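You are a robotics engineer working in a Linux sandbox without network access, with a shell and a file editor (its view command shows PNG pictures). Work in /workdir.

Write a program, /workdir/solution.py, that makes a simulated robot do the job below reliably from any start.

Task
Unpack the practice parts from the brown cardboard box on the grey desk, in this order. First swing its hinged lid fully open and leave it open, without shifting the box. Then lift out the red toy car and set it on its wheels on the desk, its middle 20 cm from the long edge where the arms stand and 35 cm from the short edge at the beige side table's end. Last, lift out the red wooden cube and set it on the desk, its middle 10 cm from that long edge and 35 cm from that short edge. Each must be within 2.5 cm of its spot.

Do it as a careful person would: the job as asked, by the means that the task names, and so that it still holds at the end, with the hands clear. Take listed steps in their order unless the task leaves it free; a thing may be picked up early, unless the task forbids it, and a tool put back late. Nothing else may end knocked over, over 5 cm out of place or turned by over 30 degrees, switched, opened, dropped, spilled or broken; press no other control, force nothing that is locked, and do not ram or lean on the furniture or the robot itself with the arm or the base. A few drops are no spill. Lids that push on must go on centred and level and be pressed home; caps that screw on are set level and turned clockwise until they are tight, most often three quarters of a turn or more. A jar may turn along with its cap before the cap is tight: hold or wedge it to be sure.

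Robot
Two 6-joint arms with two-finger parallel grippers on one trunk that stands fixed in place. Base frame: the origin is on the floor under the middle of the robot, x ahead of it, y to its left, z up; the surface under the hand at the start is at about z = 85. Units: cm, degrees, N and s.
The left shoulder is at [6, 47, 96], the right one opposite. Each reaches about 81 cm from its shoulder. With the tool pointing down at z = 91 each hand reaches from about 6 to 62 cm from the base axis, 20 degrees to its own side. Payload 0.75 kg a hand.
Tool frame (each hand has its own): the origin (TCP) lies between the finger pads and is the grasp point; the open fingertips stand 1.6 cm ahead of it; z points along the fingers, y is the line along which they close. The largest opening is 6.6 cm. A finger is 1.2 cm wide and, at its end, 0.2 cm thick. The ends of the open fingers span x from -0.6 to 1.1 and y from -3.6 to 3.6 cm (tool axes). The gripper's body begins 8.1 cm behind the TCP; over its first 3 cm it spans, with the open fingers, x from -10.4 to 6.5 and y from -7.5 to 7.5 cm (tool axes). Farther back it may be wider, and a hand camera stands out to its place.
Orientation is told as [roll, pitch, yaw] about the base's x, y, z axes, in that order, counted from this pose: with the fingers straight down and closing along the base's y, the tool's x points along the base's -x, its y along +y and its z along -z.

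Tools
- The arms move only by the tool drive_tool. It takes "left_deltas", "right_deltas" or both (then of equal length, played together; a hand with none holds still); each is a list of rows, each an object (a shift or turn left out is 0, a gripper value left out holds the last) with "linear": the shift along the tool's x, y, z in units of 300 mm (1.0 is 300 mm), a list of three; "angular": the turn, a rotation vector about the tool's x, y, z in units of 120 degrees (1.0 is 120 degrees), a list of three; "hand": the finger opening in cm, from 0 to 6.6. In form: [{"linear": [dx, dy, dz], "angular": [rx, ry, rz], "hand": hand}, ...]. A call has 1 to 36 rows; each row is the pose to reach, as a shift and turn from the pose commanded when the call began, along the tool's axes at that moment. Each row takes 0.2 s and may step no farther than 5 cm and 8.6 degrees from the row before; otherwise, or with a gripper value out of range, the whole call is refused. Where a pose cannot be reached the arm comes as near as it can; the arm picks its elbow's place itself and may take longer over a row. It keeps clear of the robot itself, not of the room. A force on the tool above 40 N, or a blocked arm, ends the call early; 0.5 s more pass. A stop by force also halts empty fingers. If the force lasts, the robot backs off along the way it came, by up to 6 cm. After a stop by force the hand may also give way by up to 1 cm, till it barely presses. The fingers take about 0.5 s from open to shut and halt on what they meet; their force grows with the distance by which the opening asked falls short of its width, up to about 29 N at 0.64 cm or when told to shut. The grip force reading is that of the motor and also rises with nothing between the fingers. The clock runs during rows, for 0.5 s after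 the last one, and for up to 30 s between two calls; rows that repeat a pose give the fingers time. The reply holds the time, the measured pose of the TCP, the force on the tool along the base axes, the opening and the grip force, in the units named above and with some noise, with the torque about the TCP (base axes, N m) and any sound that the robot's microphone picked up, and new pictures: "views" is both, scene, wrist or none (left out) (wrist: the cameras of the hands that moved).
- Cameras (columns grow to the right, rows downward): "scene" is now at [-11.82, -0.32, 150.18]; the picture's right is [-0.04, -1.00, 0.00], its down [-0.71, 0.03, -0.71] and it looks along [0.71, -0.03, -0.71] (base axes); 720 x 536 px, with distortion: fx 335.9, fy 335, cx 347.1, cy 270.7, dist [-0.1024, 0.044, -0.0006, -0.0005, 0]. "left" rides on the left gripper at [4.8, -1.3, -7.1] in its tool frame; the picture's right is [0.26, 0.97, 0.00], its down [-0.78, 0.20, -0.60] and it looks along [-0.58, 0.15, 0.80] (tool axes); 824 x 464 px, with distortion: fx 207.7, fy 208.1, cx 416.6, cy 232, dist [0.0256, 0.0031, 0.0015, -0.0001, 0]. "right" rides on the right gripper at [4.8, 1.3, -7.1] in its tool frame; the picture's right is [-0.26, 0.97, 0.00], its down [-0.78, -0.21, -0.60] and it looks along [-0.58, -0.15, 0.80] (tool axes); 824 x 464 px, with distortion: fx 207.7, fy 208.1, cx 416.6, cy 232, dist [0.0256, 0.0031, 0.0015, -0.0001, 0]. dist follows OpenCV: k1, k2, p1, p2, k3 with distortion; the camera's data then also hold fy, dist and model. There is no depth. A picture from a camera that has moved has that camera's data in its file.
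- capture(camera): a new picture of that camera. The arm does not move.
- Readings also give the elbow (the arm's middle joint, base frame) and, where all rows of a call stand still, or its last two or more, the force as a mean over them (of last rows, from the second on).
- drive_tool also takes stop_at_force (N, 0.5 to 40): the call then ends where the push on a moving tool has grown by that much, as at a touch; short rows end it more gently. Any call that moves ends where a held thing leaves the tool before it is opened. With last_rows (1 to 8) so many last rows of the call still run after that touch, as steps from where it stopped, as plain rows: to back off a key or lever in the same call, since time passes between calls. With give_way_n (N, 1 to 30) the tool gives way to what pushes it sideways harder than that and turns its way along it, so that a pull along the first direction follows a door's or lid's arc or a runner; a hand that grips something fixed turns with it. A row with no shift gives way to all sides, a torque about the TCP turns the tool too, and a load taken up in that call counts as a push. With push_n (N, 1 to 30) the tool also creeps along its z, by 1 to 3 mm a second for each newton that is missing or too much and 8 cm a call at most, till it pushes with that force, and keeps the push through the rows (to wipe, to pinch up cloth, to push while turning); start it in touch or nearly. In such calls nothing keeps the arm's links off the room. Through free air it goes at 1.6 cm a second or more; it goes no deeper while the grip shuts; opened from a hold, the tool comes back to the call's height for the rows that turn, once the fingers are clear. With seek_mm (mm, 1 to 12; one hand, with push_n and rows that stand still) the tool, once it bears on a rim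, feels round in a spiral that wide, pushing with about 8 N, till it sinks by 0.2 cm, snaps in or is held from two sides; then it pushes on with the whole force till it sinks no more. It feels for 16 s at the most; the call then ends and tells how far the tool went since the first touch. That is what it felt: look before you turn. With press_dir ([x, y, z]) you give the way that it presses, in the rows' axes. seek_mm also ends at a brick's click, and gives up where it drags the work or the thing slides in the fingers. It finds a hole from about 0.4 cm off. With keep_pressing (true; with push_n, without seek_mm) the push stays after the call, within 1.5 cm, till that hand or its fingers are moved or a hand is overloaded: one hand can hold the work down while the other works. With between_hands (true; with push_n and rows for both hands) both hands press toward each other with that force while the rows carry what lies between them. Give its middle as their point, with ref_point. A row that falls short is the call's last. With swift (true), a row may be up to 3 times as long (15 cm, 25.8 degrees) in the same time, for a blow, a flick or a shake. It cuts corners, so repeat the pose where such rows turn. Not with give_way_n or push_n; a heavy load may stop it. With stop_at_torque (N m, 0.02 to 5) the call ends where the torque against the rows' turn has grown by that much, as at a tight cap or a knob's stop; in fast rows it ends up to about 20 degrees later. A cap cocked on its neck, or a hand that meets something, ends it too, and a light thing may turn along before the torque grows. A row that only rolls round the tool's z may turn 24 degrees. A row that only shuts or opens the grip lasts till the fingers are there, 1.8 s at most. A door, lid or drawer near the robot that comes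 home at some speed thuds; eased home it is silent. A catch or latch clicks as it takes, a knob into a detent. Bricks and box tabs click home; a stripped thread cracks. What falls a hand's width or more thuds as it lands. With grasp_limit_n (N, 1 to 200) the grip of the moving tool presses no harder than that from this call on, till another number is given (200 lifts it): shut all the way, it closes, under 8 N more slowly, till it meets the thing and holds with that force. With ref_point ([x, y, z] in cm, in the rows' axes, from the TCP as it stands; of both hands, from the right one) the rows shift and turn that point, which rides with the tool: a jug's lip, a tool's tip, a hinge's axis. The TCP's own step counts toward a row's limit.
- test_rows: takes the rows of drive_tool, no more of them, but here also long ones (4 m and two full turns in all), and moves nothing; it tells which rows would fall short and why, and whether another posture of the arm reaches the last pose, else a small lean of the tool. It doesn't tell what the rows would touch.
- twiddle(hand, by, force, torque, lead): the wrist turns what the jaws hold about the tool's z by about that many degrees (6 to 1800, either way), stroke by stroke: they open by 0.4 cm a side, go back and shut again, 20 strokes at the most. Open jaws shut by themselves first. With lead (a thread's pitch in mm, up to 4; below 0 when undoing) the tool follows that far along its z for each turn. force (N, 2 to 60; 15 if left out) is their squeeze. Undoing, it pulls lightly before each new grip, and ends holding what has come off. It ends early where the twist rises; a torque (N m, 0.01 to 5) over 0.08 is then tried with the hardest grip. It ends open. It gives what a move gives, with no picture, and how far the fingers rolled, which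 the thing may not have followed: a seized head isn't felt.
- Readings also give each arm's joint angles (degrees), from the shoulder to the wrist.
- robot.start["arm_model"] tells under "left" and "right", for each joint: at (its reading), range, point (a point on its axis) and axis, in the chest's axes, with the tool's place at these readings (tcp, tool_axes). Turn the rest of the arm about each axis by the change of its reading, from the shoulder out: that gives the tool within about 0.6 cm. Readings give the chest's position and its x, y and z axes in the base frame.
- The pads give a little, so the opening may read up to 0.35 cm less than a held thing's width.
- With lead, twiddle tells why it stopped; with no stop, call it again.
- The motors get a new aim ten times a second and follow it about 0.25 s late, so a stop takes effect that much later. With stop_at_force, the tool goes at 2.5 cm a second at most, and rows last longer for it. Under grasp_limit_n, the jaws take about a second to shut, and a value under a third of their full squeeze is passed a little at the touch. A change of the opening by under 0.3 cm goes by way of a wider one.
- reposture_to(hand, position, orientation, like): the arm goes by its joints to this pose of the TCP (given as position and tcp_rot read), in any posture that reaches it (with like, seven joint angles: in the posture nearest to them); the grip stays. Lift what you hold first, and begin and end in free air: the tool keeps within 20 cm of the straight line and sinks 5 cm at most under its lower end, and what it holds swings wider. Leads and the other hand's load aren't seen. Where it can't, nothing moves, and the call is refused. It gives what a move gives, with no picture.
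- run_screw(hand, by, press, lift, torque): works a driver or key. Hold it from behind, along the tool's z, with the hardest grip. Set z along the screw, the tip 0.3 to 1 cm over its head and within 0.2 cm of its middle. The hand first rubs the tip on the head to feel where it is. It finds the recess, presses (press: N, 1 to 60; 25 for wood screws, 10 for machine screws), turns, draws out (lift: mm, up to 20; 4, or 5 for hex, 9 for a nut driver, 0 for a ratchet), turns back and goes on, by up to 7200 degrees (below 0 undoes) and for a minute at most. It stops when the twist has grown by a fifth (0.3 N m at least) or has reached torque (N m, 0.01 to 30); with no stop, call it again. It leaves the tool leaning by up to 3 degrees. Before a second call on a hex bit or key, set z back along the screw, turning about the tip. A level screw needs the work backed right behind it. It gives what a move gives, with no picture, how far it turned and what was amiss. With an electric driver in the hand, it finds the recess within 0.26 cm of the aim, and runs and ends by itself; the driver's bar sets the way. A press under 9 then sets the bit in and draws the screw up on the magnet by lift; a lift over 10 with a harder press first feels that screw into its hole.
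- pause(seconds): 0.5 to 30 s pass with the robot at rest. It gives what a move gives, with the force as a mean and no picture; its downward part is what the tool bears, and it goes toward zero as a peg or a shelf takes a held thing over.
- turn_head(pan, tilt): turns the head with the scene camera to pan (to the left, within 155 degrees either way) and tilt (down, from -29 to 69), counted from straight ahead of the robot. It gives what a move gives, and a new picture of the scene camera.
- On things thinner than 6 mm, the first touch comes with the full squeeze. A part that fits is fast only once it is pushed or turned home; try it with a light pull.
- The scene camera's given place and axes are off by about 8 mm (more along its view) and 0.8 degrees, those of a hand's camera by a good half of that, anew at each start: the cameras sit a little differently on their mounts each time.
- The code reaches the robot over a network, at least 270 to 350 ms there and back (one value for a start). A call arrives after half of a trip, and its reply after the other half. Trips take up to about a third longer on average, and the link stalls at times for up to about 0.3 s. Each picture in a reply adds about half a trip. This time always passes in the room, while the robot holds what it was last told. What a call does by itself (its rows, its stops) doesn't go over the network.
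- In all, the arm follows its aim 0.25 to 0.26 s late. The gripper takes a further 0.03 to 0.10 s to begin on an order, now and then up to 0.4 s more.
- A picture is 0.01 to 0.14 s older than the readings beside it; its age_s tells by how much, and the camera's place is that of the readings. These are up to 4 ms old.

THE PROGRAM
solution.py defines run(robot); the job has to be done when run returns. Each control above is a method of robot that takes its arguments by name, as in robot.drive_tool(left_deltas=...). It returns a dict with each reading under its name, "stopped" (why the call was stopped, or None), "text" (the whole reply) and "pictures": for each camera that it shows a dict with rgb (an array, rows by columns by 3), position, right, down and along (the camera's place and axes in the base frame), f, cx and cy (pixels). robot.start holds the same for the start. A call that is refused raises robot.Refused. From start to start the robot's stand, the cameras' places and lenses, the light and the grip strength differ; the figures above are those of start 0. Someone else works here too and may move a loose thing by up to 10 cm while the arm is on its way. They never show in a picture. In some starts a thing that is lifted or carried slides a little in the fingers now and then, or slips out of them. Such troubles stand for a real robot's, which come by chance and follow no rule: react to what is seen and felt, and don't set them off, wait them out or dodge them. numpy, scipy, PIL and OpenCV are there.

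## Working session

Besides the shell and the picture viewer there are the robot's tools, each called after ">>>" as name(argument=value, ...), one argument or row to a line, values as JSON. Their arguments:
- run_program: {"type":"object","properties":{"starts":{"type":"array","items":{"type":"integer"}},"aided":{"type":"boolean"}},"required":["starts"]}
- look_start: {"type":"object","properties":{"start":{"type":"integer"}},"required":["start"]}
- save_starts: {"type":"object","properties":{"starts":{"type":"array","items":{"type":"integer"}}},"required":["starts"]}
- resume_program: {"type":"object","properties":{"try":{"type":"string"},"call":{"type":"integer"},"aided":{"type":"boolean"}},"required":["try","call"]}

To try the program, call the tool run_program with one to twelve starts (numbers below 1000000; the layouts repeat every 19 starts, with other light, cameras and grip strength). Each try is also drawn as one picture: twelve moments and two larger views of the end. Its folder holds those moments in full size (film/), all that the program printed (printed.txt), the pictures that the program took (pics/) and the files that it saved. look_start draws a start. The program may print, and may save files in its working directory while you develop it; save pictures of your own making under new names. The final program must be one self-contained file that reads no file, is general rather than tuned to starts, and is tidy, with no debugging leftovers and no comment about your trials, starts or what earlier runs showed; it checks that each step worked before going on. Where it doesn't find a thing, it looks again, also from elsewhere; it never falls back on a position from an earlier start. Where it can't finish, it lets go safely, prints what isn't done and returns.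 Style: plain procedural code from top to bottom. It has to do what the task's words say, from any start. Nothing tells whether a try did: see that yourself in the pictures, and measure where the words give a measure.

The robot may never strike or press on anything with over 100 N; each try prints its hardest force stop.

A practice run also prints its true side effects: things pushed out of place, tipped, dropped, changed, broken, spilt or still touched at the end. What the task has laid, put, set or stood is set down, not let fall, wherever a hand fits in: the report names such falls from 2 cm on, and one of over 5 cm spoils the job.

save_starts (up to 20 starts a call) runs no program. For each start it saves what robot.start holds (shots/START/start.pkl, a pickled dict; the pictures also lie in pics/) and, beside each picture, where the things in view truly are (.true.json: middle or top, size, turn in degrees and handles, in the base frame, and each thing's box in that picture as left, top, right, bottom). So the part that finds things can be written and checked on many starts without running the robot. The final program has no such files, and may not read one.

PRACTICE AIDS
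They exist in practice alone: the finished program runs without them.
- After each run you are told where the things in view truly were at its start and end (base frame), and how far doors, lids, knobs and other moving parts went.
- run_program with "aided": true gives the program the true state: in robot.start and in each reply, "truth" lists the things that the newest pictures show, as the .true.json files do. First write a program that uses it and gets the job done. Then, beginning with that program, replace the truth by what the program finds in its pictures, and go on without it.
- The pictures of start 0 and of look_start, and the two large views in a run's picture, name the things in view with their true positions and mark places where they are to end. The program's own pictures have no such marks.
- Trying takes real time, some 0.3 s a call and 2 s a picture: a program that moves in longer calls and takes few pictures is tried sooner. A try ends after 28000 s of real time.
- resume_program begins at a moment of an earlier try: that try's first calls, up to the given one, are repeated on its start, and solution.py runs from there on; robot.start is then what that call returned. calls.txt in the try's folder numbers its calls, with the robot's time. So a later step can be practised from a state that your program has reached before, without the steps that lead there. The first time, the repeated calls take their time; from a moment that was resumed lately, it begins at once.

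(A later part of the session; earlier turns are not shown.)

```bash
cd /workdir; cat src/2_see.py src/3_things.py
```

```text
# ---------------------------------------------------------------- cameras

def tool_pose(reading, hand):
    turned = Rotation.from_euler("xyz", reading[hand + "_tcp_rot"], degrees=True).as_matrix()
    return np.array(reading[hand + "_position"], float), turned @ TOOL_DOWN


def colour_maps(rgb):
    """How brown and how bright each pixel is, where it is red, and where so without the blur."""
    r, g, b = np.moveaxis(rgb, 2, 0)
    warm = np.log((r + 8) / (b + 8))
    hue = np.log((r + 12) * (b + 12) / (g + 12) ** 2)
    red = (hue > 0.33) & (r > 1.5 * g) & (r > g + 18)
    pink = np.uint8(~red & (r > 1.2 * g) & (hue > 0.12) & (b > 90))
    glare = cv2.morphologyEx(pink, cv2.MORPH_OPEN, np.ones((3, 3))) > 0
    paint = glare | (red & (r - g > 0.6 * cv2.dilate(r - g, np.ones((5, 5)))))
    return {"rgb": rgb, "card": r - b, "brown": (warm > 0.25) & (r > g), "warm": warm,
            "bright": (r + g + b) / 3, "red": red | glare, "paint": np.float32(paint)}


def make_view(reading, camera, mount=None, tint=(1, 1, 1)):
    """A picture without its colour cast, and its camera's pose, placed by the mount if known."""
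    picture = reading["pictures"][camera]
    lens = np.array([[picture["f"], 0, picture["cx"]],
                     [0, picture.get("fy", picture["f"]), picture["cy"]], [0, 0, 1]])
    balanced = np.minimum(picture["rgb"] / np.array(tint), 255 / max(tint))
    view = colour_maps(cv2.GaussianBlur(np.float32(balanced), (0, 0), 0.8))
    view.update(lens=lens, dist=np.array(picture.get("dist", np.zeros(5)), float),
                place=np.array(picture["position"], float),
                axes=np.column_stack([picture["right"], picture["down"], picture["along"]]),
                pivot=np.array(picture["position"], float), fingers=[])
    if camera in HANDS:
        tcp, tool = tool_pose(reading, camera)
        opening = reading[camera + "_gripper_width"]
        view.update(pivot=tcp, tool=tool, opening=opening)
        view["fingers"] = [(tcp + tool @ middle, tool, half)
                           for middle, _, half in finger_blocks(opening, 0.15)]
        if mount is not None:
            view.update(place=tcp + tool @ mount[0], axes=tool @ mount[1])
    return view


def to_camera(view, points):
    return (points - view["place"]) @ view["axes"]


def to_pixels(view, points):
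    """Pixels of points in the camera's axes; far outside the picture if not in front of it."""
    ahead = np.linalg.norm(points[:, :2], axis=1) < 3 * points[:, 2]
    safe = np.where(ahead[:, None], points, UP)
    pixels = cv2.projectPoints(safe, np.zeros(3), np.zeros(3), view["lens"], view["dist"])[0]
    return np.where(ahead[:, None], pixels[:, 0], -1000.0)


def to_rays(view, pixels):
    """Unit rays, in the camera's axes, through the pixels."""
    flat = cv2.undistortPoints(np.float64(pixels).reshape(-1, 1, 2), view["lens"], view["dist"])
    return unit(np.column_stack([flat[:, 0], np.ones(len(flat))]))


def on_level(view, pixels, z):
    rays = to_rays(view, pixels) @ view["axes"].T
    return view["place"] + rays * ((z - view["place"][2]) / np.minimum(rays[:, 2:], -1e-3))


def in_picture(view, pixels, border=3):
    size = np.array(view["rgb"].shape[1::-1])
    return np.all((pixels >= border) & (pixels < size - border), axis=-1)


def sample(image, pixels):
    maps = np.float32(pixels).reshape(len(pixels), -1, 2)
    values = cv2.remap(image, maps, None, cv2.INTER_LINEAR, borderMode=cv2.BORDER_REPLICATE)
    return values.reshape(pixels.shape[:-1] + image.shape[2:])


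def find_tint(view):
    """The camera's colour cast, from the brighter part of the grey desk before the robot."""
    x, y = np.meshgrid(np.linspace(28, 52, 25), np.linspace(-35, 35, 71))
    points = np.column_stack([x.ravel(), y.ravel(), np.full(x.size, DESK_Z)])
    pixels = to_pixels(view, to_camera(view, points))
    colours = sample(view["rgb"], pixels)[in_picture(view, pixels)]
    colours = colours[colours.min(1) > 0.4 * colours.max(initial=0)]
    if len(colours) < 40:
        return np.ones(3)
    shares = colours / colours.mean(1, keepdims=True)
    coolness = shares[:, 2] - shares[:, 0]
    return np.median(shares[coolness >= np.median(coolness)], axis=0)


def patches(mask, least):
    """The connected patches of a mask that have at least so many pixels."""
    count, labels, stats, _ = cv2.connectedComponentsWithStats(np.uint8(mask))
    return [labels == k for k in range(1, count) if stats[k, cv2.CC_STAT_AREA] >= least]


def pixels_of(mask):
    return np.argwhere(mask)[:, ::-1].astype(float)


def fit_edges(view, passes, model, outline, start, prior, spread, bleed=0.0):
    """Fit the parameters of a model so that its outline lies on the picture's edges.

    model(x) gives edge points and edge directions in the camera's axes. outline(x) tells for
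    each point on which side the outside lies (0: not on the outline) and gives a test for
    hidden rays. Each pass is an image that drops toward the outside, a reach in pixels and
    the least drop. Bleed is how far, in pixels, the bright outside eats into the outline.
    Returns the parameters and the share of the outline that was matched.
    """
    x, share, focal = np.array(start, float), 0.0, view["lens"][0, 0]
    for image, reach, least in passes:
        points, directions = model(x)
        sides, hidden = outline(x)
        rays = unit(points)
        outward = unit(np.cross(rays, directions)) * sides[:, None]
        pixels = to_pixels(view, rays)
        used = np.flatnonzero((sides != 0) & in_picture(view, pixels) & ~hidden(rays))
        if len(used) < 12:
            return x, 0.0
        normals = unit(to_pixels(view, rays + 0.002 * outward)[used] - pixels[used])
        steps = np.arange(-reach - 1, reach + 1.1, 0.5)
        lines = pixels[used, None] + normals[:, None] * steps[:, None]
        values = sample(image, lines)
        drops = (values[:, :-4] - values[:, 4:]) * in_picture(view, lines[:, 2:-2])
        best = np.argmax(drops * (1 - 0.3 * np.abs(steps[2:-2]) / reach), axis=1)
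        peak = drops[np.arange(len(used)), best]
        near = np.abs(np.arange(drops.shape[1]) - best[:, None]) <= 4
        weights = near * np.maximum(drops - peak[:, None] / 2, 0) + 1e-9
        offsets = weights @ steps[2:-2] / weights.sum(1) + bleed
        seen = to_rays(view, pixels[used] + normals * offsets[:, None])
        good = (peak > least) & ~hidden(seen)
        if good.sum() < 12:
            return x, 0.0
        seen, matched, scale = seen[good], used[good], max(0.5, reach / 6)

        def misses(y):
            points, directions = model(y)
            planes = unit(np.cross(points[matched], directions[matched]))
            return focal * np.sum(planes * seen, axis=1)

        def errors(y):
            miss = misses(y) / scale
            return np.r_[0.5 * np.sign(miss) * np.sqrt(np.log1p(miss ** 2)), (y - prior) / spread]

        x = least_squares(errors, x, x_scale=spread, diff_step=None, max_nfev=25).x
        share = np.sum(np.abs(misses(x)) < 1.5) / len(used)
    return x, share


def find_mount(view):
    """Where a hand's camera truly sits in the tool's axes, from the open fingers that it sees."""
    place = (view["place"] - view["pivot"]) @ view["tool"]
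    axes = view["tool"].T @ view["axes"]
    points, directions, sides = [], [], []
    for side in (-1, 1):
        corners = (FINGER_OUTLINE + [0, view["opening"] / 2, 0]) * [1, side, 1]
        for a, b in zip(corners, corners[1:]):
            count = round(np.linalg.norm(b - a) / 0.08)
            points += list(a + np.linspace(0.12, 0.88, count)[:, None] * (b - a))
            directions += [unit(b - a)] * count
            sides += [side] * count
    points, directions, sides = np.array(points), np.array(directions), np.array(sides)

    def model(x):
        turned = axes @ turn(x[3:])
        return (points - place - x[:3]) @ turned, directions @ turned

    def outline(x):
        return sides, lambda rays: np.zeros(len(rays), bool)

    dark = -np.minimum(view["rgb"].max(2), 170)
    soft = cv2.GaussianBlur(dark, (0, 0), 2.5)

    def contrast(x):
        at, along = model(x)
        across = 0.025 * unit(np.cross(at, along)) * sides[:, None]
        return np.sum(sample(soft, to_pixels(view, unit(at) - across)[::4])
                      - sample(soft, to_pixels(view, unit(at) + across)[::4]))

    shifts = np.arange(-1.5, 1.6, 0.3)
    start = max((np.array([*shift, 0, 0, 0]) for shift in
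                 itertools.product(shifts, shifts, (-1.0, -0.3, 0.3, 1.0))), key=contrast)
    passes = [(dark, reach, 15) for reach in (10, 6, 3, 3)]
    x, share = fit_edges(view, passes, model, outline, start, np.zeros(6),
                         np.array([0.5, 0.5, 0.5, 0.3, 0.3, 0.3]))
    return (place + x[:3], axes @ turn(x[3:])), share


def fit_box(view, guess, spread, twist=(0, 0, 0), twist_spread=0.01, reaches=(40, 20, 10)):
    """The box's pose, the twist by which the camera is off, and the share of matched outline."""
    brown = cv2.morphologyEx(np.uint8(view["brown"]), cv2.MORPH_OPEN, np.ones((3, 3)))
    brown = cv2.GaussianBlur(np.float32(brown), (0, 0), 1.0)

    def camera(x):
        off = turn(x[5:])
        return view["pivot"] + off @ (view["place"] - view["pivot"]), off @ view["axes"]

    def model(x):
        place, axes = camera(x)
        points, directions = edge_samples(box_blocks(x[:5]), 0.6)
        return (points - place) @ axes, directions @ axes

    def outline(x):
        place, axes = camera(x)
        points, directions = model(x)
        across = 2e-4 * unit(np.cross(points, directions))
        back, forth = (rays_hit(place, (unit(points) + side * across) @ axes.T, box_blocks(x[:5]))
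                       for side in (-1, 1))
        return back.astype(int) - forth, lambda rays: rays_hit(
            view["place"], rays @ view["axes"].T, view["fingers"])

    start = np.r_[guess, twist]
    passes = [(brown, reach, 0.3) for reach in reaches] + [(view["card"], 3, 3)] * 2
    x, share = fit_edges(view, passes, model, outline, start, start,
                         np.r_[spread, np.full(3, twist_spread)], bleed=0.4)
    return x[:5], x[5:], share


def spot_box(view, level=None):
    """The shut box, from a brown patch of its size in the head's picture; None if not seen."""
    best, best_share = None, 0.75
    for patch in patches(cv2.erode(np.uint8(view["brown"]), np.ones((3, 3))), 500):
        ground = on_level(view, pixels_of(patch), DESK_Z + 0.6 * BOX_HEIGHT)[:, :2]
        corners = cv2.boxPoints(cv2.minAreaRect(np.float32(ground)))
        short, long = sorted((corners[1] - corners[0], corners[2] - corners[1]), key=np.linalg.norm)
        if not (8 < np.linalg.norm(short) < 20 and 22 < np.linalg.norm(long) < 38):
            continue
        guess = np.r_[corners.mean(0), level or DESK_Z, heading(short * np.sign(short[0])), 0]
        box, _, share = fit_box(view, guess, [3, 3, 0.01 if level else 1.5, 5, 0.01],
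                                reaches=(10, 6))
        if share > best_share:
            best, best_share = box, share
    return best


def find_spots(view, box):
    """Both spots and the near edge's heading, from the desk's edges in the head's picture."""
    step = 0.25
    x, y = np.meshgrid(np.arange(5, 75, step), np.arange(-85, 45, step), indexing="ij")
    ground = np.column_stack([x.ravel(), y.ravel(), np.full(x.size, box[2])])
    pixels = to_pixels(view, to_camera(view, ground)).reshape(*x.shape, 2)
    bright = sample(view["bright"], pixels) * in_picture(view, pixels)
    warm = sample(view["warm"], pixels)
    around = (np.hypot(x - box[0], y - box[1]) < 30) & (np.abs(warm) < 0.1)
    if around.sum() < 2000:
        return None
    level = np.percentile(bright[around], 70)
    grey = cv2.erode(np.uint8((bright > 0.6 * level) & (warm < 0.14)), np.ones((3, 3)))
    desk = max(patches(grey, 1), key=lambda patch: np.sum(patch & around))
    desk = cv2.dilate(np.uint8(desk), np.ones((3, 3)))

    columns = np.flatnonzero(desk.any(0))
    rows = desk.argmax(0)[columns]
    near = np.column_stack([x[rows, columns] - step / 2, y[rows, columns]])
    on_line = np.zeros(len(near), bool)
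    for a, b in itertools.combinations(near[::12], 2):
        way = unit(b - a)
        fits = np.abs((near - a) @ [way[1], -way[0]]) < 0.4
        on_line = fits if fits.sum() > on_line.sum() else on_line
    if on_line.sum() * step < 45:
        return None
    slope, offset = np.polyfit(near[on_line, 1], near[on_line, 0], 1)
    inward, leftward = unit(np.array([1, -slope])), unit(np.array([slope, 1]))

    rows = np.flatnonzero(desk.any(1))
    columns = desk.argmax(1)[rows]
    end = np.column_stack([x[rows, columns], y[rows, columns] - step / 2]) - [offset, 0]
    beyond = np.maximum(columns - 6, 0)
    floor = (warm[rows, beyond] > 0.16) & (bright[rows, beyond] > 0.4 * level)
    ends = end[floor & (end @ inward > 1) & (end @ inward < 35)] @ leftward
    if len(ends) == 0 or np.sum(np.abs(ends - np.median(ends)) < 0.7) * step < 4:
        return None
    corner = np.array([offset, 0]) + np.median(ends) * leftward
    return {name: np.r_[corner + depth * inward + length * leftward, box[2]]
            for name, (depth, length) in SPOTS.items()}


def red_rays(view):
    """Unit rays, in the base's axes, through the red pixels, and the number of each one's patch."""
    red = cv2.erode(np.uint8(view["red"]), np.ones((2, 2)), anchor=(0, 0))
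    labels = cv2.connectedComponents(cv2.dilate(red, np.ones((2, 2)), anchor=(1, 1)))[1]
    rays = to_rays(view, pixels_of(labels)) if labels.any() else np.zeros((0, 3))
    return rays @ view["axes"].T, labels[labels > 0]


def colour_check(view, name, pose, blocks):
    """How many pixels a thing so posed would make red, how many of them are not, and how many
    of those that it would make dark are red."""
    middle, axes = pose
    corners = to_pixels(view, to_camera(view, middle + (SIGNS * HALF[name]) @ axes.T))
    corners = corners.clip(0, view["red"].shape[::-1])
    pixels = corners.min(0) + GRID * np.ptp(corners, axis=0)
    rays = to_rays(view, pixels) @ view["axes"].T
    red, dark = (hit_depth(view["place"], rays, [(middle + axes @ at, axes, np.array(half))
                                                 for at, half in parts[name]])
                 for parts in (RED, DARK))
    shown = np.minimum(red, dark) < hit_depth(view["place"], rays, blocks)
    paint, area = sample(view["paint"], pixels), np.prod(np.ptp(corners, axis=0)) / len(GRID)
    return {"due": area * np.sum(shown & (red < dark)),
            "lack": area * np.sum(1 - paint[shown & (red < dark)]),
            "clash": area * np.sum(paint[shown & (dark < red)])}


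def fit_thing(view, reds, labels, name, guess, height_spread, blocks, margins):
    """Fit a thing near a guessed pose to the red outline, minding what the blocks hide.

    Each round takes the red patches that lie within a margin, in cm, of the last outline.
    Returns the pose, the outline's misfit in cm, which red rays it covers and its colour check;
    None if nothing red is there.
    """
    place, shape, x = view["place"], frame_points(RED[name], 0.5), np.zeros(5)
    if name == "car" and unit(place - guess[0]) @ guess[1][:, 2] < 0.2:
        shape = shape[shape[:, 2] < 1]  # the roof is red only from above
    spread = [5, 5, height_spread, 60, 12 if abs(guess[1][2, 0]) > 0.2 else 0.01]

    def pose(y):
        axes = turn(UP * y[3]) @ guess[1] @ turn([0, y[4], 0])
        return guess[0] + y[:3] + UP * (rest_height(name, axes) - rest_height(name, guess[1])), axes

    def points(y):
        middle, axes = pose(y)
        return middle + shape @ axes.T

    for margin in margins:
        sight = guess[0] + x[:3] - place
        side = unit(np.cross(sight, view["axes"][:, 1]))
        frame = np.column_stack([side, np.cross(unit(sight), side), unit(sight)])
        pixel = np.linalg.norm(sight) / view["lens"][0, 0]

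        def extents(rays):
            local = rays @ frame
            return np.linalg.norm(sight) * local[:, :2] / local[:, 2:].clip(0.05) @ WAYS.T

        model, red = extents(points(x) - place), extents(reds)
        beyond = np.max(red - model.max(0), axis=1)
        whole, near, inside = (np.bincount(labels, beyond < limit) for limit in (np.inf, margin, 0))
        covered = (beyond < margin) & ((near > 0.8 * whole) | (inside > 0.2 * inside.sum()))[labels]
        hidden = rays_hit(place, points(x) - place, blocks, 1.0)
        hidden |= ~in_picture(view, to_pixels(view, to_camera(view, points(x))))
        if covered.sum() < 20 or hidden.all():
            return None
        seen = red[covered].max(0) + RED_BLEED * pixel
        weights = np.where(hidden[model.argmax(0)], 0.5, 1.0)

        def misses(y):
            return weights * (extents(points(y)[~hidden] - place).max(0) - seen)

        def errors(y):
            miss = misses(y) / 0.3
            return np.r_[miss / (1 + miss ** 2) ** 0.25, y / spread]

        x = least_squares(errors, x, x_scale=[1, 1, 1, 10, 10], max_nfev=12).x
    return {"pose": pose(x), "misfit": np.sqrt(np.mean(misses(x) ** 2)), "pixel": pixel,
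            "covered": np.all(red < extents(points(x) - place).max(0) + 0.4, axis=1),
            **colour_check(view, name, pose(x), blocks)}


def is_good(fit):
    """Whether a fit's outline and colours agree with the picture, as far as its sharpness tells."""
    return bool(fit) and max(fit["misfit"], fit["lack"] / max(fit["due"], 1)) < 0.35 + fit["pixel"]


def worth(fits):
    """How well these fits together explain the red in a picture; a toppled thing counts less."""
    found = [fit for fit in fits if fit]
    if len(found) == 2 and np.linalg.norm(found[0]["pose"][0] - found[1]["pose"][0]) < 3:
        return -np.inf
    faults = [fit["lack"] + 2 * fit["clash"]
              + (fit["misfit"] / 2 + 0.03 * (tilt_of(fit["pose"][1]) > 5)) * fit["covered"].sum()
              for fit in found]
    return np.any([fit["covered"] for fit in found], axis=0).sum() - sum(faults)


def find_things(view, box):
    """The poses of the car and the cube that together best explain the red on the desk."""
    reds, labels = red_rays(view)
    ground = view["place"] + reds * ((box[2] + 2 - view["place"][2]) / reds[:, 2:].clip(max=-0.01))
    within = np.all(np.abs(in_box_axes(box, ground)[:, :2] - [-3, -15]) < [22, 45], axis=1)
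    reds, labels, ground = reds[within], labels[within], ground[within]
    blocks = box_blocks(box)[1:] + view["fingers"]

    def fits_near(name, middle, turns, schedules):
        guesses = [(np.r_[middle[:2], floor_under(box, middle) + rest_height(name, axes)], axes)
                   for axes in turns]
        fits = [fit_thing(view, reds, labels, name, guess, 0.05, blocks, margins)
                for guess in guesses for margins in schedules]
        return [fit for fit in fits if fit]

    cars, cubes, unused = [], [], np.ones(len(reds), bool)
    for _ in range(8):
        if unused.sum() < 12:
            break
        some = ground[unused][::1 + unused.sum() // 300]
        seed = some[np.argmax((np.linalg.norm(some[:, None] - some, axis=2) < 2).sum(1))]
        near = np.linalg.norm(ground - seed, axis=1) < 4.0
        unused &= ~near
        turns = [turn(UP * yaw) for yaw in range(0, 360, 45)]
        cubes += fits_near("cube", ground[near].mean(0), turns[:2], (WIDE, NARROW))
        upright = fits_near("car", ground[near].mean(0), turns, (WIDE, NARROW))
        if upright:
            middle, axes = max(upright, key=lambda fit: worth([fit]))["pose"]
            spine = middle + np.outer(np.linspace(-1, 1, 9), axes[:, 0]) * HALF["car"][0]
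            lies = TOPPLED + PROPPED * int(distance_to(spine, blocks[:4]) < 1.5)
            turns = [axes @ turn(UP * yaw) @ turn(lie) for yaw in (0, 180) for lie in lies]
            cars += upright + fits_near("car", middle, turns, [WIDE])
    choices = [[None, *filter(is_good, fits)] for fits in (cars, cubes)]
    best = max(itertools.product(*choices), key=worth)
    return {name: fit["pose"] for name, fit in zip(("car", "cube"), best) if fit}
```

```bash
cd /workdir; cat src/5_lid.py; cat dev/build.sh dev/debug.py dev/scen.sh dev/scenB.sh dev/scenB.py dev/scenD.py dev/resume.sh dev/ev.py dev/dr.sh
```

```text
# ---------------------------------------------------------------- the lid

def tip_for(angle):
    """Where the hooking fingertip is, in the box's axes, with the lid at this angle."""
    return lid_point(angle, *(np.interp(angle, HOOK_PATH[:, 0], HOOK_PATH[:, k]) for k in (1, 2)))


def hook_pose(box, twist, angle, offset=(0, 0, 0)):
    """The pose to ask for that has the lower fingertip under the lid at this angle."""
    pitch = np.interp(angle, HOOK_PATH[:, 0], HOOK_PATH[:, 3])
    tool = turn(UP * box[3]) @ turn([0, pitch, 0]) @ HOOK_LEVEL
    return box_point(box, tip_for(angle) + offset) - tool @ HOOK_TIP, turn(twist).T @ tool


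def hook_tip(job, box, twist):
    tcp, tool = tool_pose(job["now"], "left")
    return in_box_axes(box, tcp + turn(twist) @ tool @ HOOK_TIP)


def move_tip(job, box, twist, tool, tip, pace, look=False):
    shift = turn(UP * box[3]) @ (tip - hook_tip(job, box, twist))
    move(job, "left", [(tool_pose(job["now"], "left")[0] + shift, tool)], pace, look=look)


def look_at_box(job, guess, twist, lids, spread, most_shift=3.0):
    """The box and the twist in the left hand's picture, trying each of these lid angles."""
    looks = [hand_look(job, "left", np.r_[guess[:4], lid], twist, spread) for lid in lids]
    _, box, twist, share = max(looks, key=lambda look: look[3])
    if share < 0.55 or np.linalg.norm(box[:2] - guess[:2]) > most_shift:
        raise Setback("the box is not where it was")
    return box, twist


def hook_the_flap(job):
    """Glide the lower fingertip in under the flap, up to the front wall, watching the gap.

    The lid is shut at first. Once it has been hooked it may stand at any angle, but by then the
    desk's level is known to this hand. The head tells a wide angle, and the hand a small one.
    """
    lid = job["box"][4] * (job["box"][4] > 55)
    box, twist = np.r_[job["box"][:2], job["level"] or DESK_Z, job["box"][3], lid], np.zeros(3)
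    spread = LEVEL_KNOWN if job["level"] else LID_KNOWN
    lids = range(0, 61, 15) if job["level"] and not lid else [lid]
    for offset in ([-5.5, 0, 11.6], [-3.8, 0, 5.6]):
        pose = hook_pose(box, twist, max(0, box[4] - 7), offset)
        move(job, "left", [pose], opening=OPEN, look=True)
        box, twist = look_at_box(job, box, twist, lids, spread, most_shift=6.0)
        lids = box[4:]
    angle = max(0, box[4] - 7)
    tool, entry = hook_pose(box, twist, angle)[1], tip_for(angle)
    for gap, height in ((2.4, 2.0), (1.2, 0.8), (0.45, 0.25), (0.05, 0), (0.05, 0), (0.05, 0)):
        tip = hook_tip(job, box, twist)
        if tip[0] > entry[0] - 0.25 and tip[2] < entry[2] + 0.25:
            break
        aim = [entry[0] - gap, 0 if gap > 2 else tip[1], entry[2] + height]
        move_tip(job, box, twist, tool, aim, max(0.3, gap / 2), look=True)
        box, twist = look_at_box(job, box, twist, box[4:], spread)
    job["level"] = job["level"] or box[2]
    return box, twist, angle


def raise_the_flap(job, box, twist, start, deeper):
    """Lift the hooked flap in small steps till the fingertip is well over the wall."""
    offset = np.array([deeper, hook_tip(job, box, twist)[1], 0])
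    tool = tool_pose(job["now"], "left")[1]
    angles = [angle for angle in HOOK_PATH[:, 0] if start < angle <= FLAP_CLEAR]
    for angle in angles:
        move_tip(job, box, twist, tool, tip_for(angle) + offset, 0.5, look=angle == FLAP_CLEAR)
    if angles:
        box, twist = look_at_box(job, box, twist, (FLAP_CLEAR, 16, 0), PLACE_KNOWN)
        if box[4] < FLAP_CLEAR - 6:
            raise Setback("the flap slipped off the finger")
    return box, twist


def swing_the_lid(job, box, twist):
    """Push the lid over along its arc, and ease it to its stop."""
    for stage in (48, 130):
        if box[4] < stage:
            angles = np.arange(stage, box[4] + 3, -8)[::-1]
            move(job, "left", [hook_pose(box, twist, angle) for angle in angles], 1.0, look=True)
            box, twist = look_at_box(job, box, twist, (stage, stage - 15), PLACE_KNOWN)
            if box[4] < stage - (7 if stage < 90 else 15):
                raise Setback("the lid does not follow the finger")
    aim = LID_OPEN + 3
    for leeway in (4, 6, 9):
        move(job, "left", [hook_pose(box, twist, angle) for angle in (136, aim - 6)], 0.8)
        move(job, "left", [hook_pose(box, twist, aim)], 0.4)
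        move(job, "left", [hook_pose(box, twist, 136, [-0.8, 0, 1.2])], 1.0, look=True)
        box, twist = look_at_box(job, box, twist, (LID_OPEN - 2,), PLACE_KNOWN)
        if box[4] > LID_OPEN - leeway:
            return
        aim += min(LID_OPEN - 1 - box[4], 4)
    raise Setback("the lid does not go fully open")


def unhook(job, box, twist):
    """Take the fingertip out from under the lid, round the flap's edge."""
    tip, tool = hook_tip(job, box, twist), tool_pose(job["now"], "left")[1]
    angle = min(range(int(LID_OPEN)), key=lambda angle: np.linalg.norm(tip_for(angle) - tip))
    for out, under in ((LID_DEPTH - 0.4, FLAP_DROP + 1.2), (LID_DEPTH + 2.5, FLAP_DROP + 2.2)):
        x, _, z = lid_point(angle, out, under)
        move_tip(job, box, twist, tool, [x, tip[1], max(z, 0.8)], 1.0)


def open_lid(job):
    """Hook the flap, a little deeper each time that it has slipped, and swing the lid open."""
    job["busy"] = "left"
    box, twist, angle = hook_the_flap(job)
    deeper = min(0.15 * job["moves"]["lid"], 0.45) * (angle == 0)
    job["moves"]["lid"] += 1
    try:
        box, twist = raise_the_flap(job, box, twist, angle, deeper)
        swing_the_lid(job, box, twist)
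    except Setback:
        unhook(job, box, twist)
        raise
    job["box"][4] = LID_OPEN
    job["handled"].add("lid")


#!/bin/bash
cd /workdir; cat src/[1-9]_*.py > solution.py; cp solution.py dev/sol.py
if [ "$1" != final ]; then cat dev/debug.py >> solution.py; fi


# ---- development only
import pickle as _pk, time as _tm, traceback as _tb
np.set_printoptions(precision=2, suppress=True, linewidth=200)
_log = []; _out = []
def _say(*a):
    _out.append(' '.join(str(x) for x in a))
def _tr(r):
    o = []
    for t in r.get('truth') or []:
        n = t['name']
        if n == 'cardboard mailer box': o.append(f"B{t['centre'][:2]}/{t['yaw']}")
        if n == 'mailer box lid': o.append(f"L{t['now']}")
        if n in ('toy car', 'wooden cube'): o.append(f"{n[-4:]}{t['centre']}/{t['yaw']}/{t['tilt']}")
    return ' '.join(o)
def _wrap(name, show):
    f = globals().get(name)
    if f is None: return
    def g(*a, **k):
        r = f(*a, **k)
        try: _say(name, show(r, *a, **k))
        except Exception as e: _say(name, 'ERR', e)
        return r
    globals()[name] = g
def _drv(r, job, hand, rows, **k):
    n = job['now']; _log.append({k2: v for k2, v in n.items() if k2 != 'text'})
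    return f"#{len(_log)-1} t{n['t']} {hand[0]} n{len(rows)} {n[hand+'_position']} {n[hand+'_tcp_rot']} F{n[hand+'_ft_force']} w{n[hand+'_gripper_width']} {_tr(n)}"
_wrap('drive', _drv)
_wrap('hand_look', lambda r, job, hand, *a, **k: f"   box{r[1]} tw{r[2]} sh{r[3]:.2f}" + (f" tip{hook_tip(job, r[1], r[2]) + [5.2, 0, 0]}" if hand == 'left' else ''))
_wrap('find_box_and_spots', lambda r, job: f"{job['box']} {job['spots']}")
_wrap('track_box', lambda r, job, v: f"{job['box']}")
_wrap('find_things', lambda r, v, b, *a: ' '.join(f"{n}{p[0]} inbox{in_box_axes(b, p[0])} yaw{heading(p[1][:, 0]):.0f} up{p[1][2, 2]:.1f}" for n, p in r.items()))
_wrap('plan_move', lambda r, *a, **k: r and {k2: (np.round(v, 2) if not isinstance(v, (str, tuple)) else (v if isinstance(v, str) else (v[0].round(1), v[1][:, 2].round(2), v[1][:, 1].round(2)))) for k2, v in r.items()})
_run = run
def run(robot):
    t0 = _tm.process_time(); jobs = []
    cal = calibrate
    def spy(job):
        jobs.append(job); return cal(job)
    globals()['calibrate'] = spy
    try:
        _run(robot)
    except Exception:
        print(_tb.format_exc()[-700:])
    finally:
        globals()['calibrate'] = cal
        _say('cpu', _tm.process_time() - t0)
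        open('out.txt', 'w').write('\n'.join(_out) + '\n')
        _pk.dump({'log': _log, 'job': {k: v for k, v in jobs[0].items() if k not in ('robot', 'now')}}, open('log.pkl', 'wb'))
        _log.clear(); _out.clear()
#!/bin/bash
cd /workdir; bash dev/build.sh; cat dev/truthpose.py dev/$1 >> solution.py
#!/bin/bash
# scenB.sh 'list of scenarios' : one scenario per start, in the order of the layouts' light
cd /workdir; bash dev/build.sh
python3 - "$1" <<'P'
import sys
s=open('dev/scenB.py').read().replace('_SCEN_',sys.argv[1]).replace('_KEY_',"int(job['robot'].start['left_position'][0] * 100 + job['robot'].start['right_position'][1] * 100)")
open('solution.py','a').write(s)
P
python3 -c "import solution"

# ---- scenario: the things are left in awkward poses, then the real program goes on
_up, _mt = unpack, move_thing
_todo = []
def _drop(job, name, seen, where, yaw, roll, up):
    """Grip the thing, and let it go at `where` (box axes), with its length at `yaw`, rolled."""
    plan, things, box, twist = size_up(job, name, seen)
    off, twist = pick_up(job, name, plan, things, box, twist)
    hand = plan['hand']; tcp, tool = tool_pose(job['now'], hand); mid, ax = things[name]
    rel = plan['grasp'][0] + off - mid
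    opts = []
    for y in ([yaw, yaw + 180] if name == 'car' else [yaw + 90 * k for k in range(4)]) if yaw is not None else range(0, 360, 20):
        for sgn in (1, -1):
            R = turn(UP * (box[3] + y - heading(ax[:, 0]))) @ turn(ax[:, 0] * roll * sgn)
            at = box_point(box, [*where, up]) + R @ rel; t2 = R @ tool
            opts.append((strain(job, hand, at, t2) + strain(job, hand, at + 6 * UP, t2) + abs(roll_at(job, hand, at, t2)) / 100 - t2[0, 2] - 3 * t2[2, 0] * (roll > 20), at, t2))
    _, at, t2 = min(opts, key=lambda o: o[0])
    move(job, hand, [(tcp + 8 * UP, tool)], 1.0); opts.sort(key=lambda o: o[0] + (roll < 20) * np.linalg.norm(turn_vector(tool.T @ o[2])) / 10); _, at, t2 = opts[0]; move(job, hand, [(at + 8 * UP, t2), (at + 2 * UP, t2)], 2.0)
    if roll > 20: lower_to_touch(job, hand, 8)
    else: move(job, hand, [(at, t2)], 0.5)
    set_fingers(job, hand, plan['width'] + 1.5); job['held'] = None
    _say('DROPPED')
def move_thing(job, name, seen):
    if _todo and _todo[0][0] == name:
        _drop(job, name, seen, *_todo[0][1:]); _todo.pop(0)
    else: _mt(job, name, seen)
_S = _SCEN_
def unpack(job):
    import zlib
    k = _KEY_
    _todo[:] = _S[k % len(_S)]; print('scenario', k % len(_S), _todo)
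    _up(job)

def unpack(job):
    seen = survey(job, 'car'); name = 'car' if is_in_box(job['box'], seen['car'][0]) else 'cube'
    box, twist = np.r_[job["box"][:2], DESK_Z, job["box"][3:]], np.zeros(3)
    things = {o: carried_over(p, job["box"], box) for o, p in seen.items()}
    hand = job['busy'] = 'left'
    top = things[name][0] + UP * HALF[name][2]
    tool = tool_with_roll(job, hand, top, unit(-UP + [0.2, 0, 0]), 0)
    move(job, hand, [(top + 10 * UP, tool)], opening=OPEN, look=True)
    view, box, twist = look_from_hand(job, hand, box, twist)
    things = {o: carried_over(p, job["box"], box) for o, p in seen.items()}
    things[name], box, twist = look_at_thing(job, hand, name, things, box, twist)
    move(job, hand, [(things[name][0] + 7 * UP, tool)], opening=OPEN, look=True)
    things[name], box, twist = look_at_thing(job, hand, name, things, box, twist)
    mid, ax = things[name]; at = in_box_axes(box, mid)
    way = turn(UP * box[3]) @ np.array([-at[0], np.clip(at[1], -9.5, 9.5) - at[1], 0])
    top = mid + ax @ ([-0.7, 0, 1.38] if name == 'car' else [0, 0, 2]) - unit(way) * (0.3 if name == 'car' else 1.0)
    _say('top', top, way)
    tcp = top - turn(twist) @ tool @ [0.35, 0, 1.6]
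    move(job, hand, [(tcp + 2.5 * UP, tool)], opening=0)
    move(job, hand, [(tcp + 1.0 * UP, tool)], 0.5)
    lower_to_touch(job, hand, 3)
    t = tool_pose(job['now'], hand)[1]
    for _ in range(3):
        rows = [{'linear': (way * s / 3 @ t / 30).tolist()} for s in np.linspace(0, 1, 6)]
        drive(job, hand, rows, push_n=1, press_dir=(-UP @ t).tolist())
    nudge(job, hand, 3 * UP); park(job, hand); head_view(job)
#!/bin/bash
# resume.sh 'RUN1 RUN2' scen.py : a build that takes its calibration from one of these tries
cd /workdir; bash dev/build.sh
python3 - "$1" <<'P'
import sys,pickle,base64
J=[]
for r in sys.argv[1].split():
    d=pickle.load(open(f'runs/{r}/log.pkl','rb')); j=d['job']; j['key']=d['log'][0]['chest position'],d['log'][1]['pictures']['scene']['f'] if 'scene' in d['log'][1].get('pictures',{}) else 0
    J.append(j)
open('solution.py','a').write(f'''
import base64 as _b64
_JOBS = _pk.loads(_b64.b64decode({base64.b64encode(pickle.dumps(J))!r}))
def calibrate(job):
    head = job['robot'].drive_tool(right_deltas=[{{"linear": [0, 0, 0]}}], views="scene"); job['now'] = head
    j = min(_JOBS, key=lambda j: abs(j['key'][1] - head['pictures']['scene']['f']))
    for k in ('tint', 'mount', 'box', 'spots', 'level', 'shoulder'): job[k] = j[k]
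    job['handled'] = {{'lid'}}; job['box'][4] = 150.
    box = [t for t in head.get('truth') or [] if t['name'] == 'cardboard mailer box']
    if box: job['box'][:2], job['box'][3] = box[0]['centre'][:2], box[0]['yaw'] + 90
def find_box_and_spots(job): pass
''')
P
[ -n "$2" ] && cat dev/$2 >> solution.py; python3 -c "import solution"
"""events of a try: plans, drops, box shifts, things' truth"""
import re,sys,numpy as np
for run in sys.argv[1:]:
    print('==',run)
    last=None; k=0; tr=''
    for l in open(f'/workdir/runs/{run}/out.txt'):
        l=l.strip()
        if l.startswith('drive'):
            k=re.search(r'#(\d+)',l).group(1); b=re.search(r'B\[(.*?), (.*?)\]/(\S+)',l)
            t=' '.join(re.findall(r'(?:car|cube)\[.*?\]\S*',l)).replace(', ',',').replace('.0/','/')
            if t: tr=t
            if b:
                b=np.array([float(x) for x in b.groups()])
                if last is not None and (np.linalg.norm(b[:2]-last[:2])>0.35 or abs(b[2]-last[2])>1):
                    print(f'  #{k} BOX',b, re.search(r'[lr] n\d+ \[.*?\]',l).group(0), re.search(r' w\S+',l).group(0)); last=b
                if last is None: last=b
        elif l.startswith('plan_move'):
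            g=lambda key: re.search(rf"'{key}': ([^,]+),",l).group(1).replace('np.float64','')
            gr=re.search(r"'grasp': \((.*?)\), 'place'",l).group(1).replace('array','').replace(' ','')
            print(f'  #{k} plan',g('hand'),'c',g('cost'),'o',g('opening'),gr)
        elif l.startswith('find_things'):
            print(f'#{k} see',re.sub(r'\[[^\]]*\] inbox','',l[12:]).replace('  ',' '),'|',tr)
        elif l.startswith('DROPPED'): print('DROPPED')
#!/bin/bash
# dr.sh RUN from to [what to keep: car|cube]
awk -v a=$2 -v b=$3 '/^drive/{k=substr($2,2)+0; if(k>=a&&k<=b)print}' /workdir/runs/$1/out.txt | sed -E 's/^drive //; s/ t[0-9.]+ / /; s/ L1[45][0-9.]+//; s/, /,/g; s/\.0\b//g' | sed -E "s/ ${4:-none}\[[^ ]*//" | cut -c1-170
```

```bash
cd /workdir; python3 dev/ev.py 023_start8 023_start9 | cut -c1-230; cat runs/023_start8/printed.txt | cut -c1-200; cat runs/023_start9/printed.txt | cut -c1-200
```

```text
== 023_start8
#1 see  | 
  #10 BOX [ 35.8  14.8 -90. ] l n4 [31.1, 15.06, 90.9]  w6.6
#18 see  | 
  #27 BOX [ 36.3  14.8 -90. ] l n5 [32.11, 14.68, 93.95]  w6.6
#35 see car[ 0.08 -6.29 1.78] yaw-92 up1.0 cube[0.89 1.68 2.35] yaw-7 up1.0 | car[36.3,8.7,87.0]/-90/0 cube[36.3,16.2,87.4]/-89/0
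  #35 plan 'right' c (2.71) o (4.04) ([36.,9.1,87.7]),([0.02,0.57,-0.82]),([-1.,0.04,0.])
#36 see car[-0.09 -6.04 1.8 ] yaw-89 up1.0 cube[0.01 1.3 2.35] yaw-1 up1.0 | car[36.3,8.7,87.0]/-90/0 cube[36.3,16.2,87.4]/-89/0
  #36 plan 'right' c (3.71) o (4.04) ([36.,9.6,88.1]),([-0.01,0.57,-0.82]),([-1.,-0.02,0.])
DROPPED
#48 see cube[-0.13 0.6  2.35] yaw45 up1.0 | car[33.3,12.0,88.9]/-77/46 cube[36.3,16.2,87.4]/-89/0
#49 see cube[-0.05 1.08 2.36] yaw3 up1.0 | car[33.3,12.0,88.9]/-77/46 cube[36.3,16.2,87.4]/-89/0
#51 see cube[-0.09 1.58 2.36] yaw7 up1.0 | car[33.3,12.0,88.9]/-77/46 cube[36.3,16.2,87.4]/-89/0
#53 see  | car[33.3,12.0,88.9]/-77/46 cube[36.3,16.2,87.4]/-89/0
#55 see cube[-0.09 0.87 2.35] yaw59 up1.0 | car[33.3,12.0,88.9]/-77/46 cube[36.3,16.2,87.4]/-89/0
#56 see cube[-0.06 1.08 2.36] yaw3 up1.0 | car[33.3,12.0,88.9]/-77/46 cube[36.3,16.2,87.4]/-89/0
#58 see car[-3.75 -1.75 1.78] yaw130 up1.0 cube[-0.12 1.61 2.35] yaw7 up1.0 | car[33.3,12.0,88.9]/-77/46 cube[36.3,16.2,87.4]/-89/0
  #59 plan 'left' c (12.69) o (3.64) ([33.4,12.7,87.4]),([-0.32,0.39,-0.87]),([0.77,0.64,0.])
#60 see car[-2.63 -1.55 1.79] yaw106 up1.0 cube[-0.17 1.19 2.36] yaw3 up1.0 | car[33.3,12.0,88.9]/-77/46 cube[36.3,16.2,87.4]/-89/0
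  #60 plan 'left' c (10.89) o (3.87) ([34.6,12.,88.1]),([-0.3,0.27,-0.92]),([0.93,0.28,-0.22])
#61 see car[-3.12 -2.16 1.78] yaw-66 up1.0 cube[-0.07 1.37 2.36] yaw2 up1.0 | car[33.3,12.0,88.9]/-77/46 cube[36.3,16.2,87.4]/-89/0
  #61 plan 'left' c (11.5) o (4.14) ([34.7,11.9,88.4]),([-0.49,0.09,-0.87]),([0.84,0.33,-0.44])
#66 see cube[0.24 1.37 2.35] yaw-2 up1.0 | car[33.3,12.0,88.9]/-77/46 cube[36.3,16.2,87.4]/-89/0
#67 see car[-2.72 -2.74 1.77] yaw102 up1.0 cube[-0.05 1.11 2.36] yaw3 up1.0 | car[33.3,12.0,88.9]/-77/46 cube[36.3,16.2,87.4]/-89/0
  #68 plan 'left' c (6.55) o (4.14) ([34.3,12.6,88.3]),([-0.46,0.09,-0.89]),([0.88,0.16,-0.44])
#69 see cube[-0.25 0.84 2.36] yaw7 up1.0 | car[33.3,12.0,88.9]/-77/46 cube[36.3,16.2,87.4]/-89/0
#73 see cube[0.27 1.4 2.35] yaw-2 up1.0 | car[33.3,12.0,88.9]/-77/46 cube[36.3,16.2,87.4]/-89/0
#74 see cube[0.04 1.1 2.36] yaw3 up1.0 | car[33.3,12.0,88.9]/-77/46 cube[36.3,16.2,87.4]/-89/0
#76 see cube[-0.19 1.59 2.35] yaw8 up1.0 | car[33.3,12.0,88.9]/-77/46 cube[36.3,16.2,87.4]/-89/0
#78 see  | car[33.3,12.0,88.9]/-77/46 cube[36.3,16.2,87.4]/-89/0
#80 see cube[-0.12 0.6  2.35] yaw45 up1.0 | car[33.3,12.0,88.9]/-77/46 cube[36.3,16.2,87.4]/-89/0
#81 see cube[0.04 1.08 2.36] yaw3 up1.0 | car[33.3,12.0,88.9]/-77/46 cube[36.3,16.2,87.4]/-89/0
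#83 see car[-3.39 -1.53 1.78] yaw115 up1.0 cube[-0.07 1.53 2.36] yaw-1 up1.0 | car[33.3,12.0,88.9]/-77/46 cube[36.3,16.2,87.4]/-89/0
  #84 plan 'right' c (13.83) o (3.87) ([33.3,12.5,87.7]),([-0.11,0.66,-0.75]),([0.88,0.41,0.22])
#85 see car[-2.69 -1.75 1.79] yaw-71 up1.0 cube[-0.78 0.9  2.37] yaw15 up1.0 | car[33.3,12.0,88.9]/-77/46 cube[36.3,16.2,87.4]/-89/0
  #85 plan 'right' c (12.67) o (3.64) ([34.2,12.3,87.4]),([-0.2,0.61,-0.77]),([0.95,0.31,0.])
#88 see cube[-0.14 0.59 2.35] yaw45 up1.0 | car[33.3,12.0,88.9]/-77/46 cube[36.3,16.2,87.4]/-89/0
#89 see car[-2.73 -2.71 1.77] yaw103 up1.0 cube[-0.06 1.08 2.36] yaw3 up1.0 | car[33.3,12.0,88.9]/-77/46 cube[36.3,16.2,87.4]/-89/0
  #90 plan 'left' c (6.87) o (3.87) ([34.1,11.4,87.9]),([-0.27,0.3,-0.92]),([0.96,0.18,-0.22])
#91 see car[-2.96 -1.67 1.78] yaw111 up1.0 cube[-0.14 1.25 2.36] yaw6 up1.0 | car[33.3,12.0,88.9]/-77/46 cube[36.3,16.2,87.4]/-89/0
  #91 plan 'left' c (10.5) o (3.87) ([34.5,11.8,88.1]),([-0.32,0.24,-0.92]),([0.9,0.36,-0.22])
#100 see cube[0.5 1.44 2.35] yaw1 up1.0 | car[33.2,12.3,87.3]/-71/95 cube[36.9,16.5,87.4]/-84/0
#101 see cube[0.73 1.5 2.35] yaw7 up1.0 | car[33.2,12.3,87.3]/-71/95 cube[36.9,16.5,87.4]/-84/0
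#103 see car[-4.32 -2.78 1.78] yaw-27 up1.0 cube[0.4 1.73 2.36] yaw10 up1.0 | car[33.2,12.3,87.3]/-71/95 cube[36.9,16.5,87.4]/-84/0
  #104 plan 'left' c (6.86) o (3.87) ([33.2,12.5,87.8]),([-0.47,0.02,-0.88]),([0.45,0.86,-0.22])
#105 see car[-2.69 -2.12 2.09] yaw109 up-0.4 cube[0.75 1.68 2.35] yaw8 up1.0 | car[33.2,12.3,87.3]/-71/95 cube[36.9,16.5,87.4]/-84/0
  #105 plan 'left' c (11.46) o (2.99) ([34.5,11.6,88.5]),([-0.4,-0.05,-0.92]),([0.87,0.3,-0.39])
#106 see car[-2.62 -2.3  2.09] yaw-67 up-0.4 cube[0.68 1.68 2.36] yaw8 up1.0 | car[33.2,12.3,87.3]/-71/95 cube[36.9,16.5,87.4]/-84/0
  #106 plan 'left' c (12.38) o (2.99) ([35.3,11.5,88.5]),([-0.45,0.09,-0.89]),([0.85,0.36,-0.39])
  #110 BOX [ 36.9  14.9 -88. ] l n2 [35.09, 11.42, 88.68]  w3.04
#115 see cube[0.48 1.4 2.35] yaw0 up1.0 | car[33.8,12.6,87.0]/-78/113 cube[37.5,16.7,87.4]/-82/0
#116 see car[-2.63 -2.62 1.78] yaw-75 up1.0 cube[0.79 1.5 2.35] yaw8 up1.0 | car[33.8,12.6,87.0]/-78/113 cube[37.5,16.7,87.4]/-82/0
== 023_start9
#1 see  | 
  #12 BOX [ 40.9  14.9 -90. ] l n3 [35.6, 13.29, 93.89]  w6.6
#21 see car[ 0.06 -6.06 1.78] yaw-91 up1.0 cube[0.46 7.22 2.35] yaw87 up1.0 | car[41.1,8.8,87.0]/-90/0 cube[41.0,21.9,87.4]/-89/0
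  #21 plan 'right' c (3.79) o (4.54) ([41.6,9.4,87.7]),([0.01,0.64,-0.77]),([-1.,0.02,0.])
#22 see car[ 0.03 -5.79 1.77] yaw-87 up1.0 cube[-0.02 7.36 2.35] yaw5 up1.0 | car[41.1,8.8,87.0]/-90/0 cube[41.0,21.9,87.4]/-89/0
  #22 plan 'right' c (5.91) o (4.04) ([41.3,7.7,86.9]),([-0.03,0.57,-0.82]),([-1.,-0.06,0.])
DROPPED
#39 see car[ 1.5 -28.91  1.38] yaw-145 up1.0 cube[0.51 7.18 2.35] yaw-2 up1.0 | car[43.1,-13.8,86.6]/-140/0 cube[41.0,21.9,87.4]/-89/0
  #39 plan 'right' c (0.39) o (5.34) ([43.1,-13.2,87.2]),([0.21,0.15,-0.97]),([-0.58,0.82,0.])
#40 see car[ 1.78 -28.91  1.37] yaw-140 up1.0 | car[43.1,-13.8,86.6]/-140/0 cube[41.0,21.9,87.4]/-89/0
  #40 plan 'right' c (0.34) o (5.34) ([43.9,-14.6,86.4]),([0.2,0.17,-0.97]),([-0.65,0.76,0.])
#49 see car[ -0.67 -30.89  1.38] yaw-146 up1.0 cube[0.56 7.25 2.35] yaw-3 up1.0 | car[40.9,-15.8,86.6]/-143/0 cube[41.0,21.9,87.4]/-89/0
  #49 plan 'right' c (0.37) o (5.34) ([40.9,-15.2,87.2]),([0.21,0.15,-0.97]),([-0.56,0.83,0.])
#50 see car[ -0.41 -30.98  1.38] yaw-142 up1.0 | car[40.9,-15.8,86.6]/-143/0 cube[41.0,21.9,87.4]/-89/0
  #50 plan 'right' c (0.36) o (5.34) ([41.8,-16.7,86.3]),([0.14,0.11,-0.98]),([-0.61,0.79,0.])
#58 see car[ -1.  -32.12  1.38] yaw-177 up1.0 cube[0.47 7.21 2.35] yaw-4 up1.0 | car[40.7,-17.1,86.6]/-176/0 cube[41.0,21.9,87.4]/-89/0
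  #58 plan 'right' c (0.45) o (5.34) ([41.,-16.4,87.1]),([-0.26,-0.01,-0.97]),([-0.05,1.,0.])
#59 see car[ -0.91 -34.48  1.38] yaw-172 up1.0 | car[40.7,-17.1,86.6]/-176/0 cube[41.0,21.9,87.4]/-89/0
  #59 plan 'right' c (0.49) o (5.34) ([41.,-18.8,87.]),([-0.17,-0.02,-0.98]),([-0.13,0.99,0.])
#69 see car[ -3.3 -28.81  1.36] yaw153 up-1.0 cube[0.44 7.18 2.35] yaw81 up1.0 | car[38.4,-13.9,86.1]/150/179 cube[41.0,21.9,87.4]/-89/0
  #69 plan 'right' c (7.5) o (5.34) ([38.4,-13.3,87.7]),([0.08,-0.04,-1.]),([0.45,0.89,0.])
#70 see car[ -2.9 -28.63  1.36] yaw152 up-1.0 | car[38.4,-13.9,86.1]/150/179 cube[41.0,21.9,87.4]/-89/0
  #70 plan 'right' c (7.65) o (5.34) ([39.,-15.2,87.4]),([0.08,-0.04,-1.]),([0.48,0.88,0.])
#78 see car[ -4.25 -29.8  1.36] yaw148 up-1.0 cube[0.61 7.29 2.35] yaw-1 up1.0 | car[37.4,-14.9,86.1]/144/179 cube[41.0,21.9,87.4]/-89/0
  #78 plan 'right' c (7.5) o (5.34) ([37.5,-14.3,87.7]),([0.07,-0.05,-1.]),([0.54,0.84,0.])
#79 see car[ -3.79 -29.61  1.36] yaw146 up-1.0 | car[37.4,-14.9,86.1]/144/179 cube[41.0,21.9,87.4]/-89/0
  #79 plan 'right' c (7.68) o (5.34) ([38.,-16.2,87.4]),([0.,0.,-1.]),([0.57,0.82,0.])
#98 see car[ 2.61 -24.46  1.68] yaw102 up-0.4 cube[0.53 7.23 2.35] yaw-5 up1.0 | car[44.3,-9.6,86.6]/-79/113 cube[41.0,21.9,87.4]/-89/0
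  #98 plan 'right' c (6.11) o (4.69) ([45.2,-8.7,88.5]),([-0.43,0.49,-0.75]),([-0.9,-0.19,0.39])
#99 see car[ 3.17 -24.66  1.68] yaw-71 up-0.4 cube[-0.19 7.77 2.35] yaw-2 up1.0 | car[44.3,-9.6,86.6]/-79/113 cube[41.0,21.9,87.4]/-89/0
  #99 plan 'right' c (6.57) o (4.69) ([45.4,-9.8,87.4]),([-0.49,0.44,-0.75]),([-0.87,-0.3,0.39])
#103 see car[ 1.56 -24.54  1.68] yaw86 up-0.4 cube[0.57 7.29 2.35] yaw-1 up1.0 | car[43.3,-9.7,86.6]/-93/113 cube[41.0,21.9,87.4]/-89/0
  #103 plan 'right' c (4.83) o (4.69) ([44.1,-9.,88.4]),([-0.32,0.45,-0.83]),([-0.92,0.06,0.39])
#104 see car[ 1.78 -24.83  1.69] yaw-91 up-0.4 cube[-0.09 7.69 2.35] yaw-2 up1.0 | car[43.3,-9.7,86.6]/-93/113 cube[41.0,21.9,87.4]/-89/0
  #104 plan 'right' c (4.71) o (4.69) ([44.3,-11.1,88.8]),([-0.33,0.44,-0.83]),([-0.92,0.04,0.39])
#127 see car[ 0.88 -25.41  1.38] yaw-106 up1.0 cube[0.51 7.23 2.35] yaw-5 up1.0 | car[42.4,-10.4,86.6]/-104/0 cube[41.0,21.9,87.4]/-89/0
scenario 3 [('car', (-2.6, -2), 90, 0, 6.2), ('cube', (-2.2, 11.6), 0, 0, 7.0)]
Once more: the flap slipped off the finger
Once more: the car is not where it was
Backing off: the left arm fell short of its aim
Backing off: the left arm fell short of its aim
Backing off: the left arm fell short of its aim
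Once more: the car is not where it was
Backing off: the left arm fell short of its aim
Backing off: the left arm fell short of its aim
Backing off: the left arm fell short of its aim
Once more: the car is not where it was
Once more: the car slipped out of the fingers
Backing off: the left arm was stopped: stopped in row 1 (left hand): the held thing left the tool; the commanded pose is now the measured one
Once more: the fingers did not close squarely on the car
Not done: car, cube (too many attempts with the car failed).
scenario 4 [('car', (1, -27), None, 72, 3)]
Once more: the car slipped out of the fingers
Backing off: the right arm was stopped: stopped in row 1 (right hand): the held thing left the tool; the commanded pose is now the measured one
Once more: the right arm was stopped: stopped in row 8 (right hand): the held thing left the tool; the commanded pose is now the measured one
Once more: the right arm was stopped: stopped in row 2 (right hand): the held thing left the tool; the commanded pose is now the measured one
Once more: the right arm was stopped: stopped in row 8 (right hand): the held thing left the tool; the commanded pose is now the measured one
Once more: the car is not where it was
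Not done: car, cube (too many attempts with the car failed).
```

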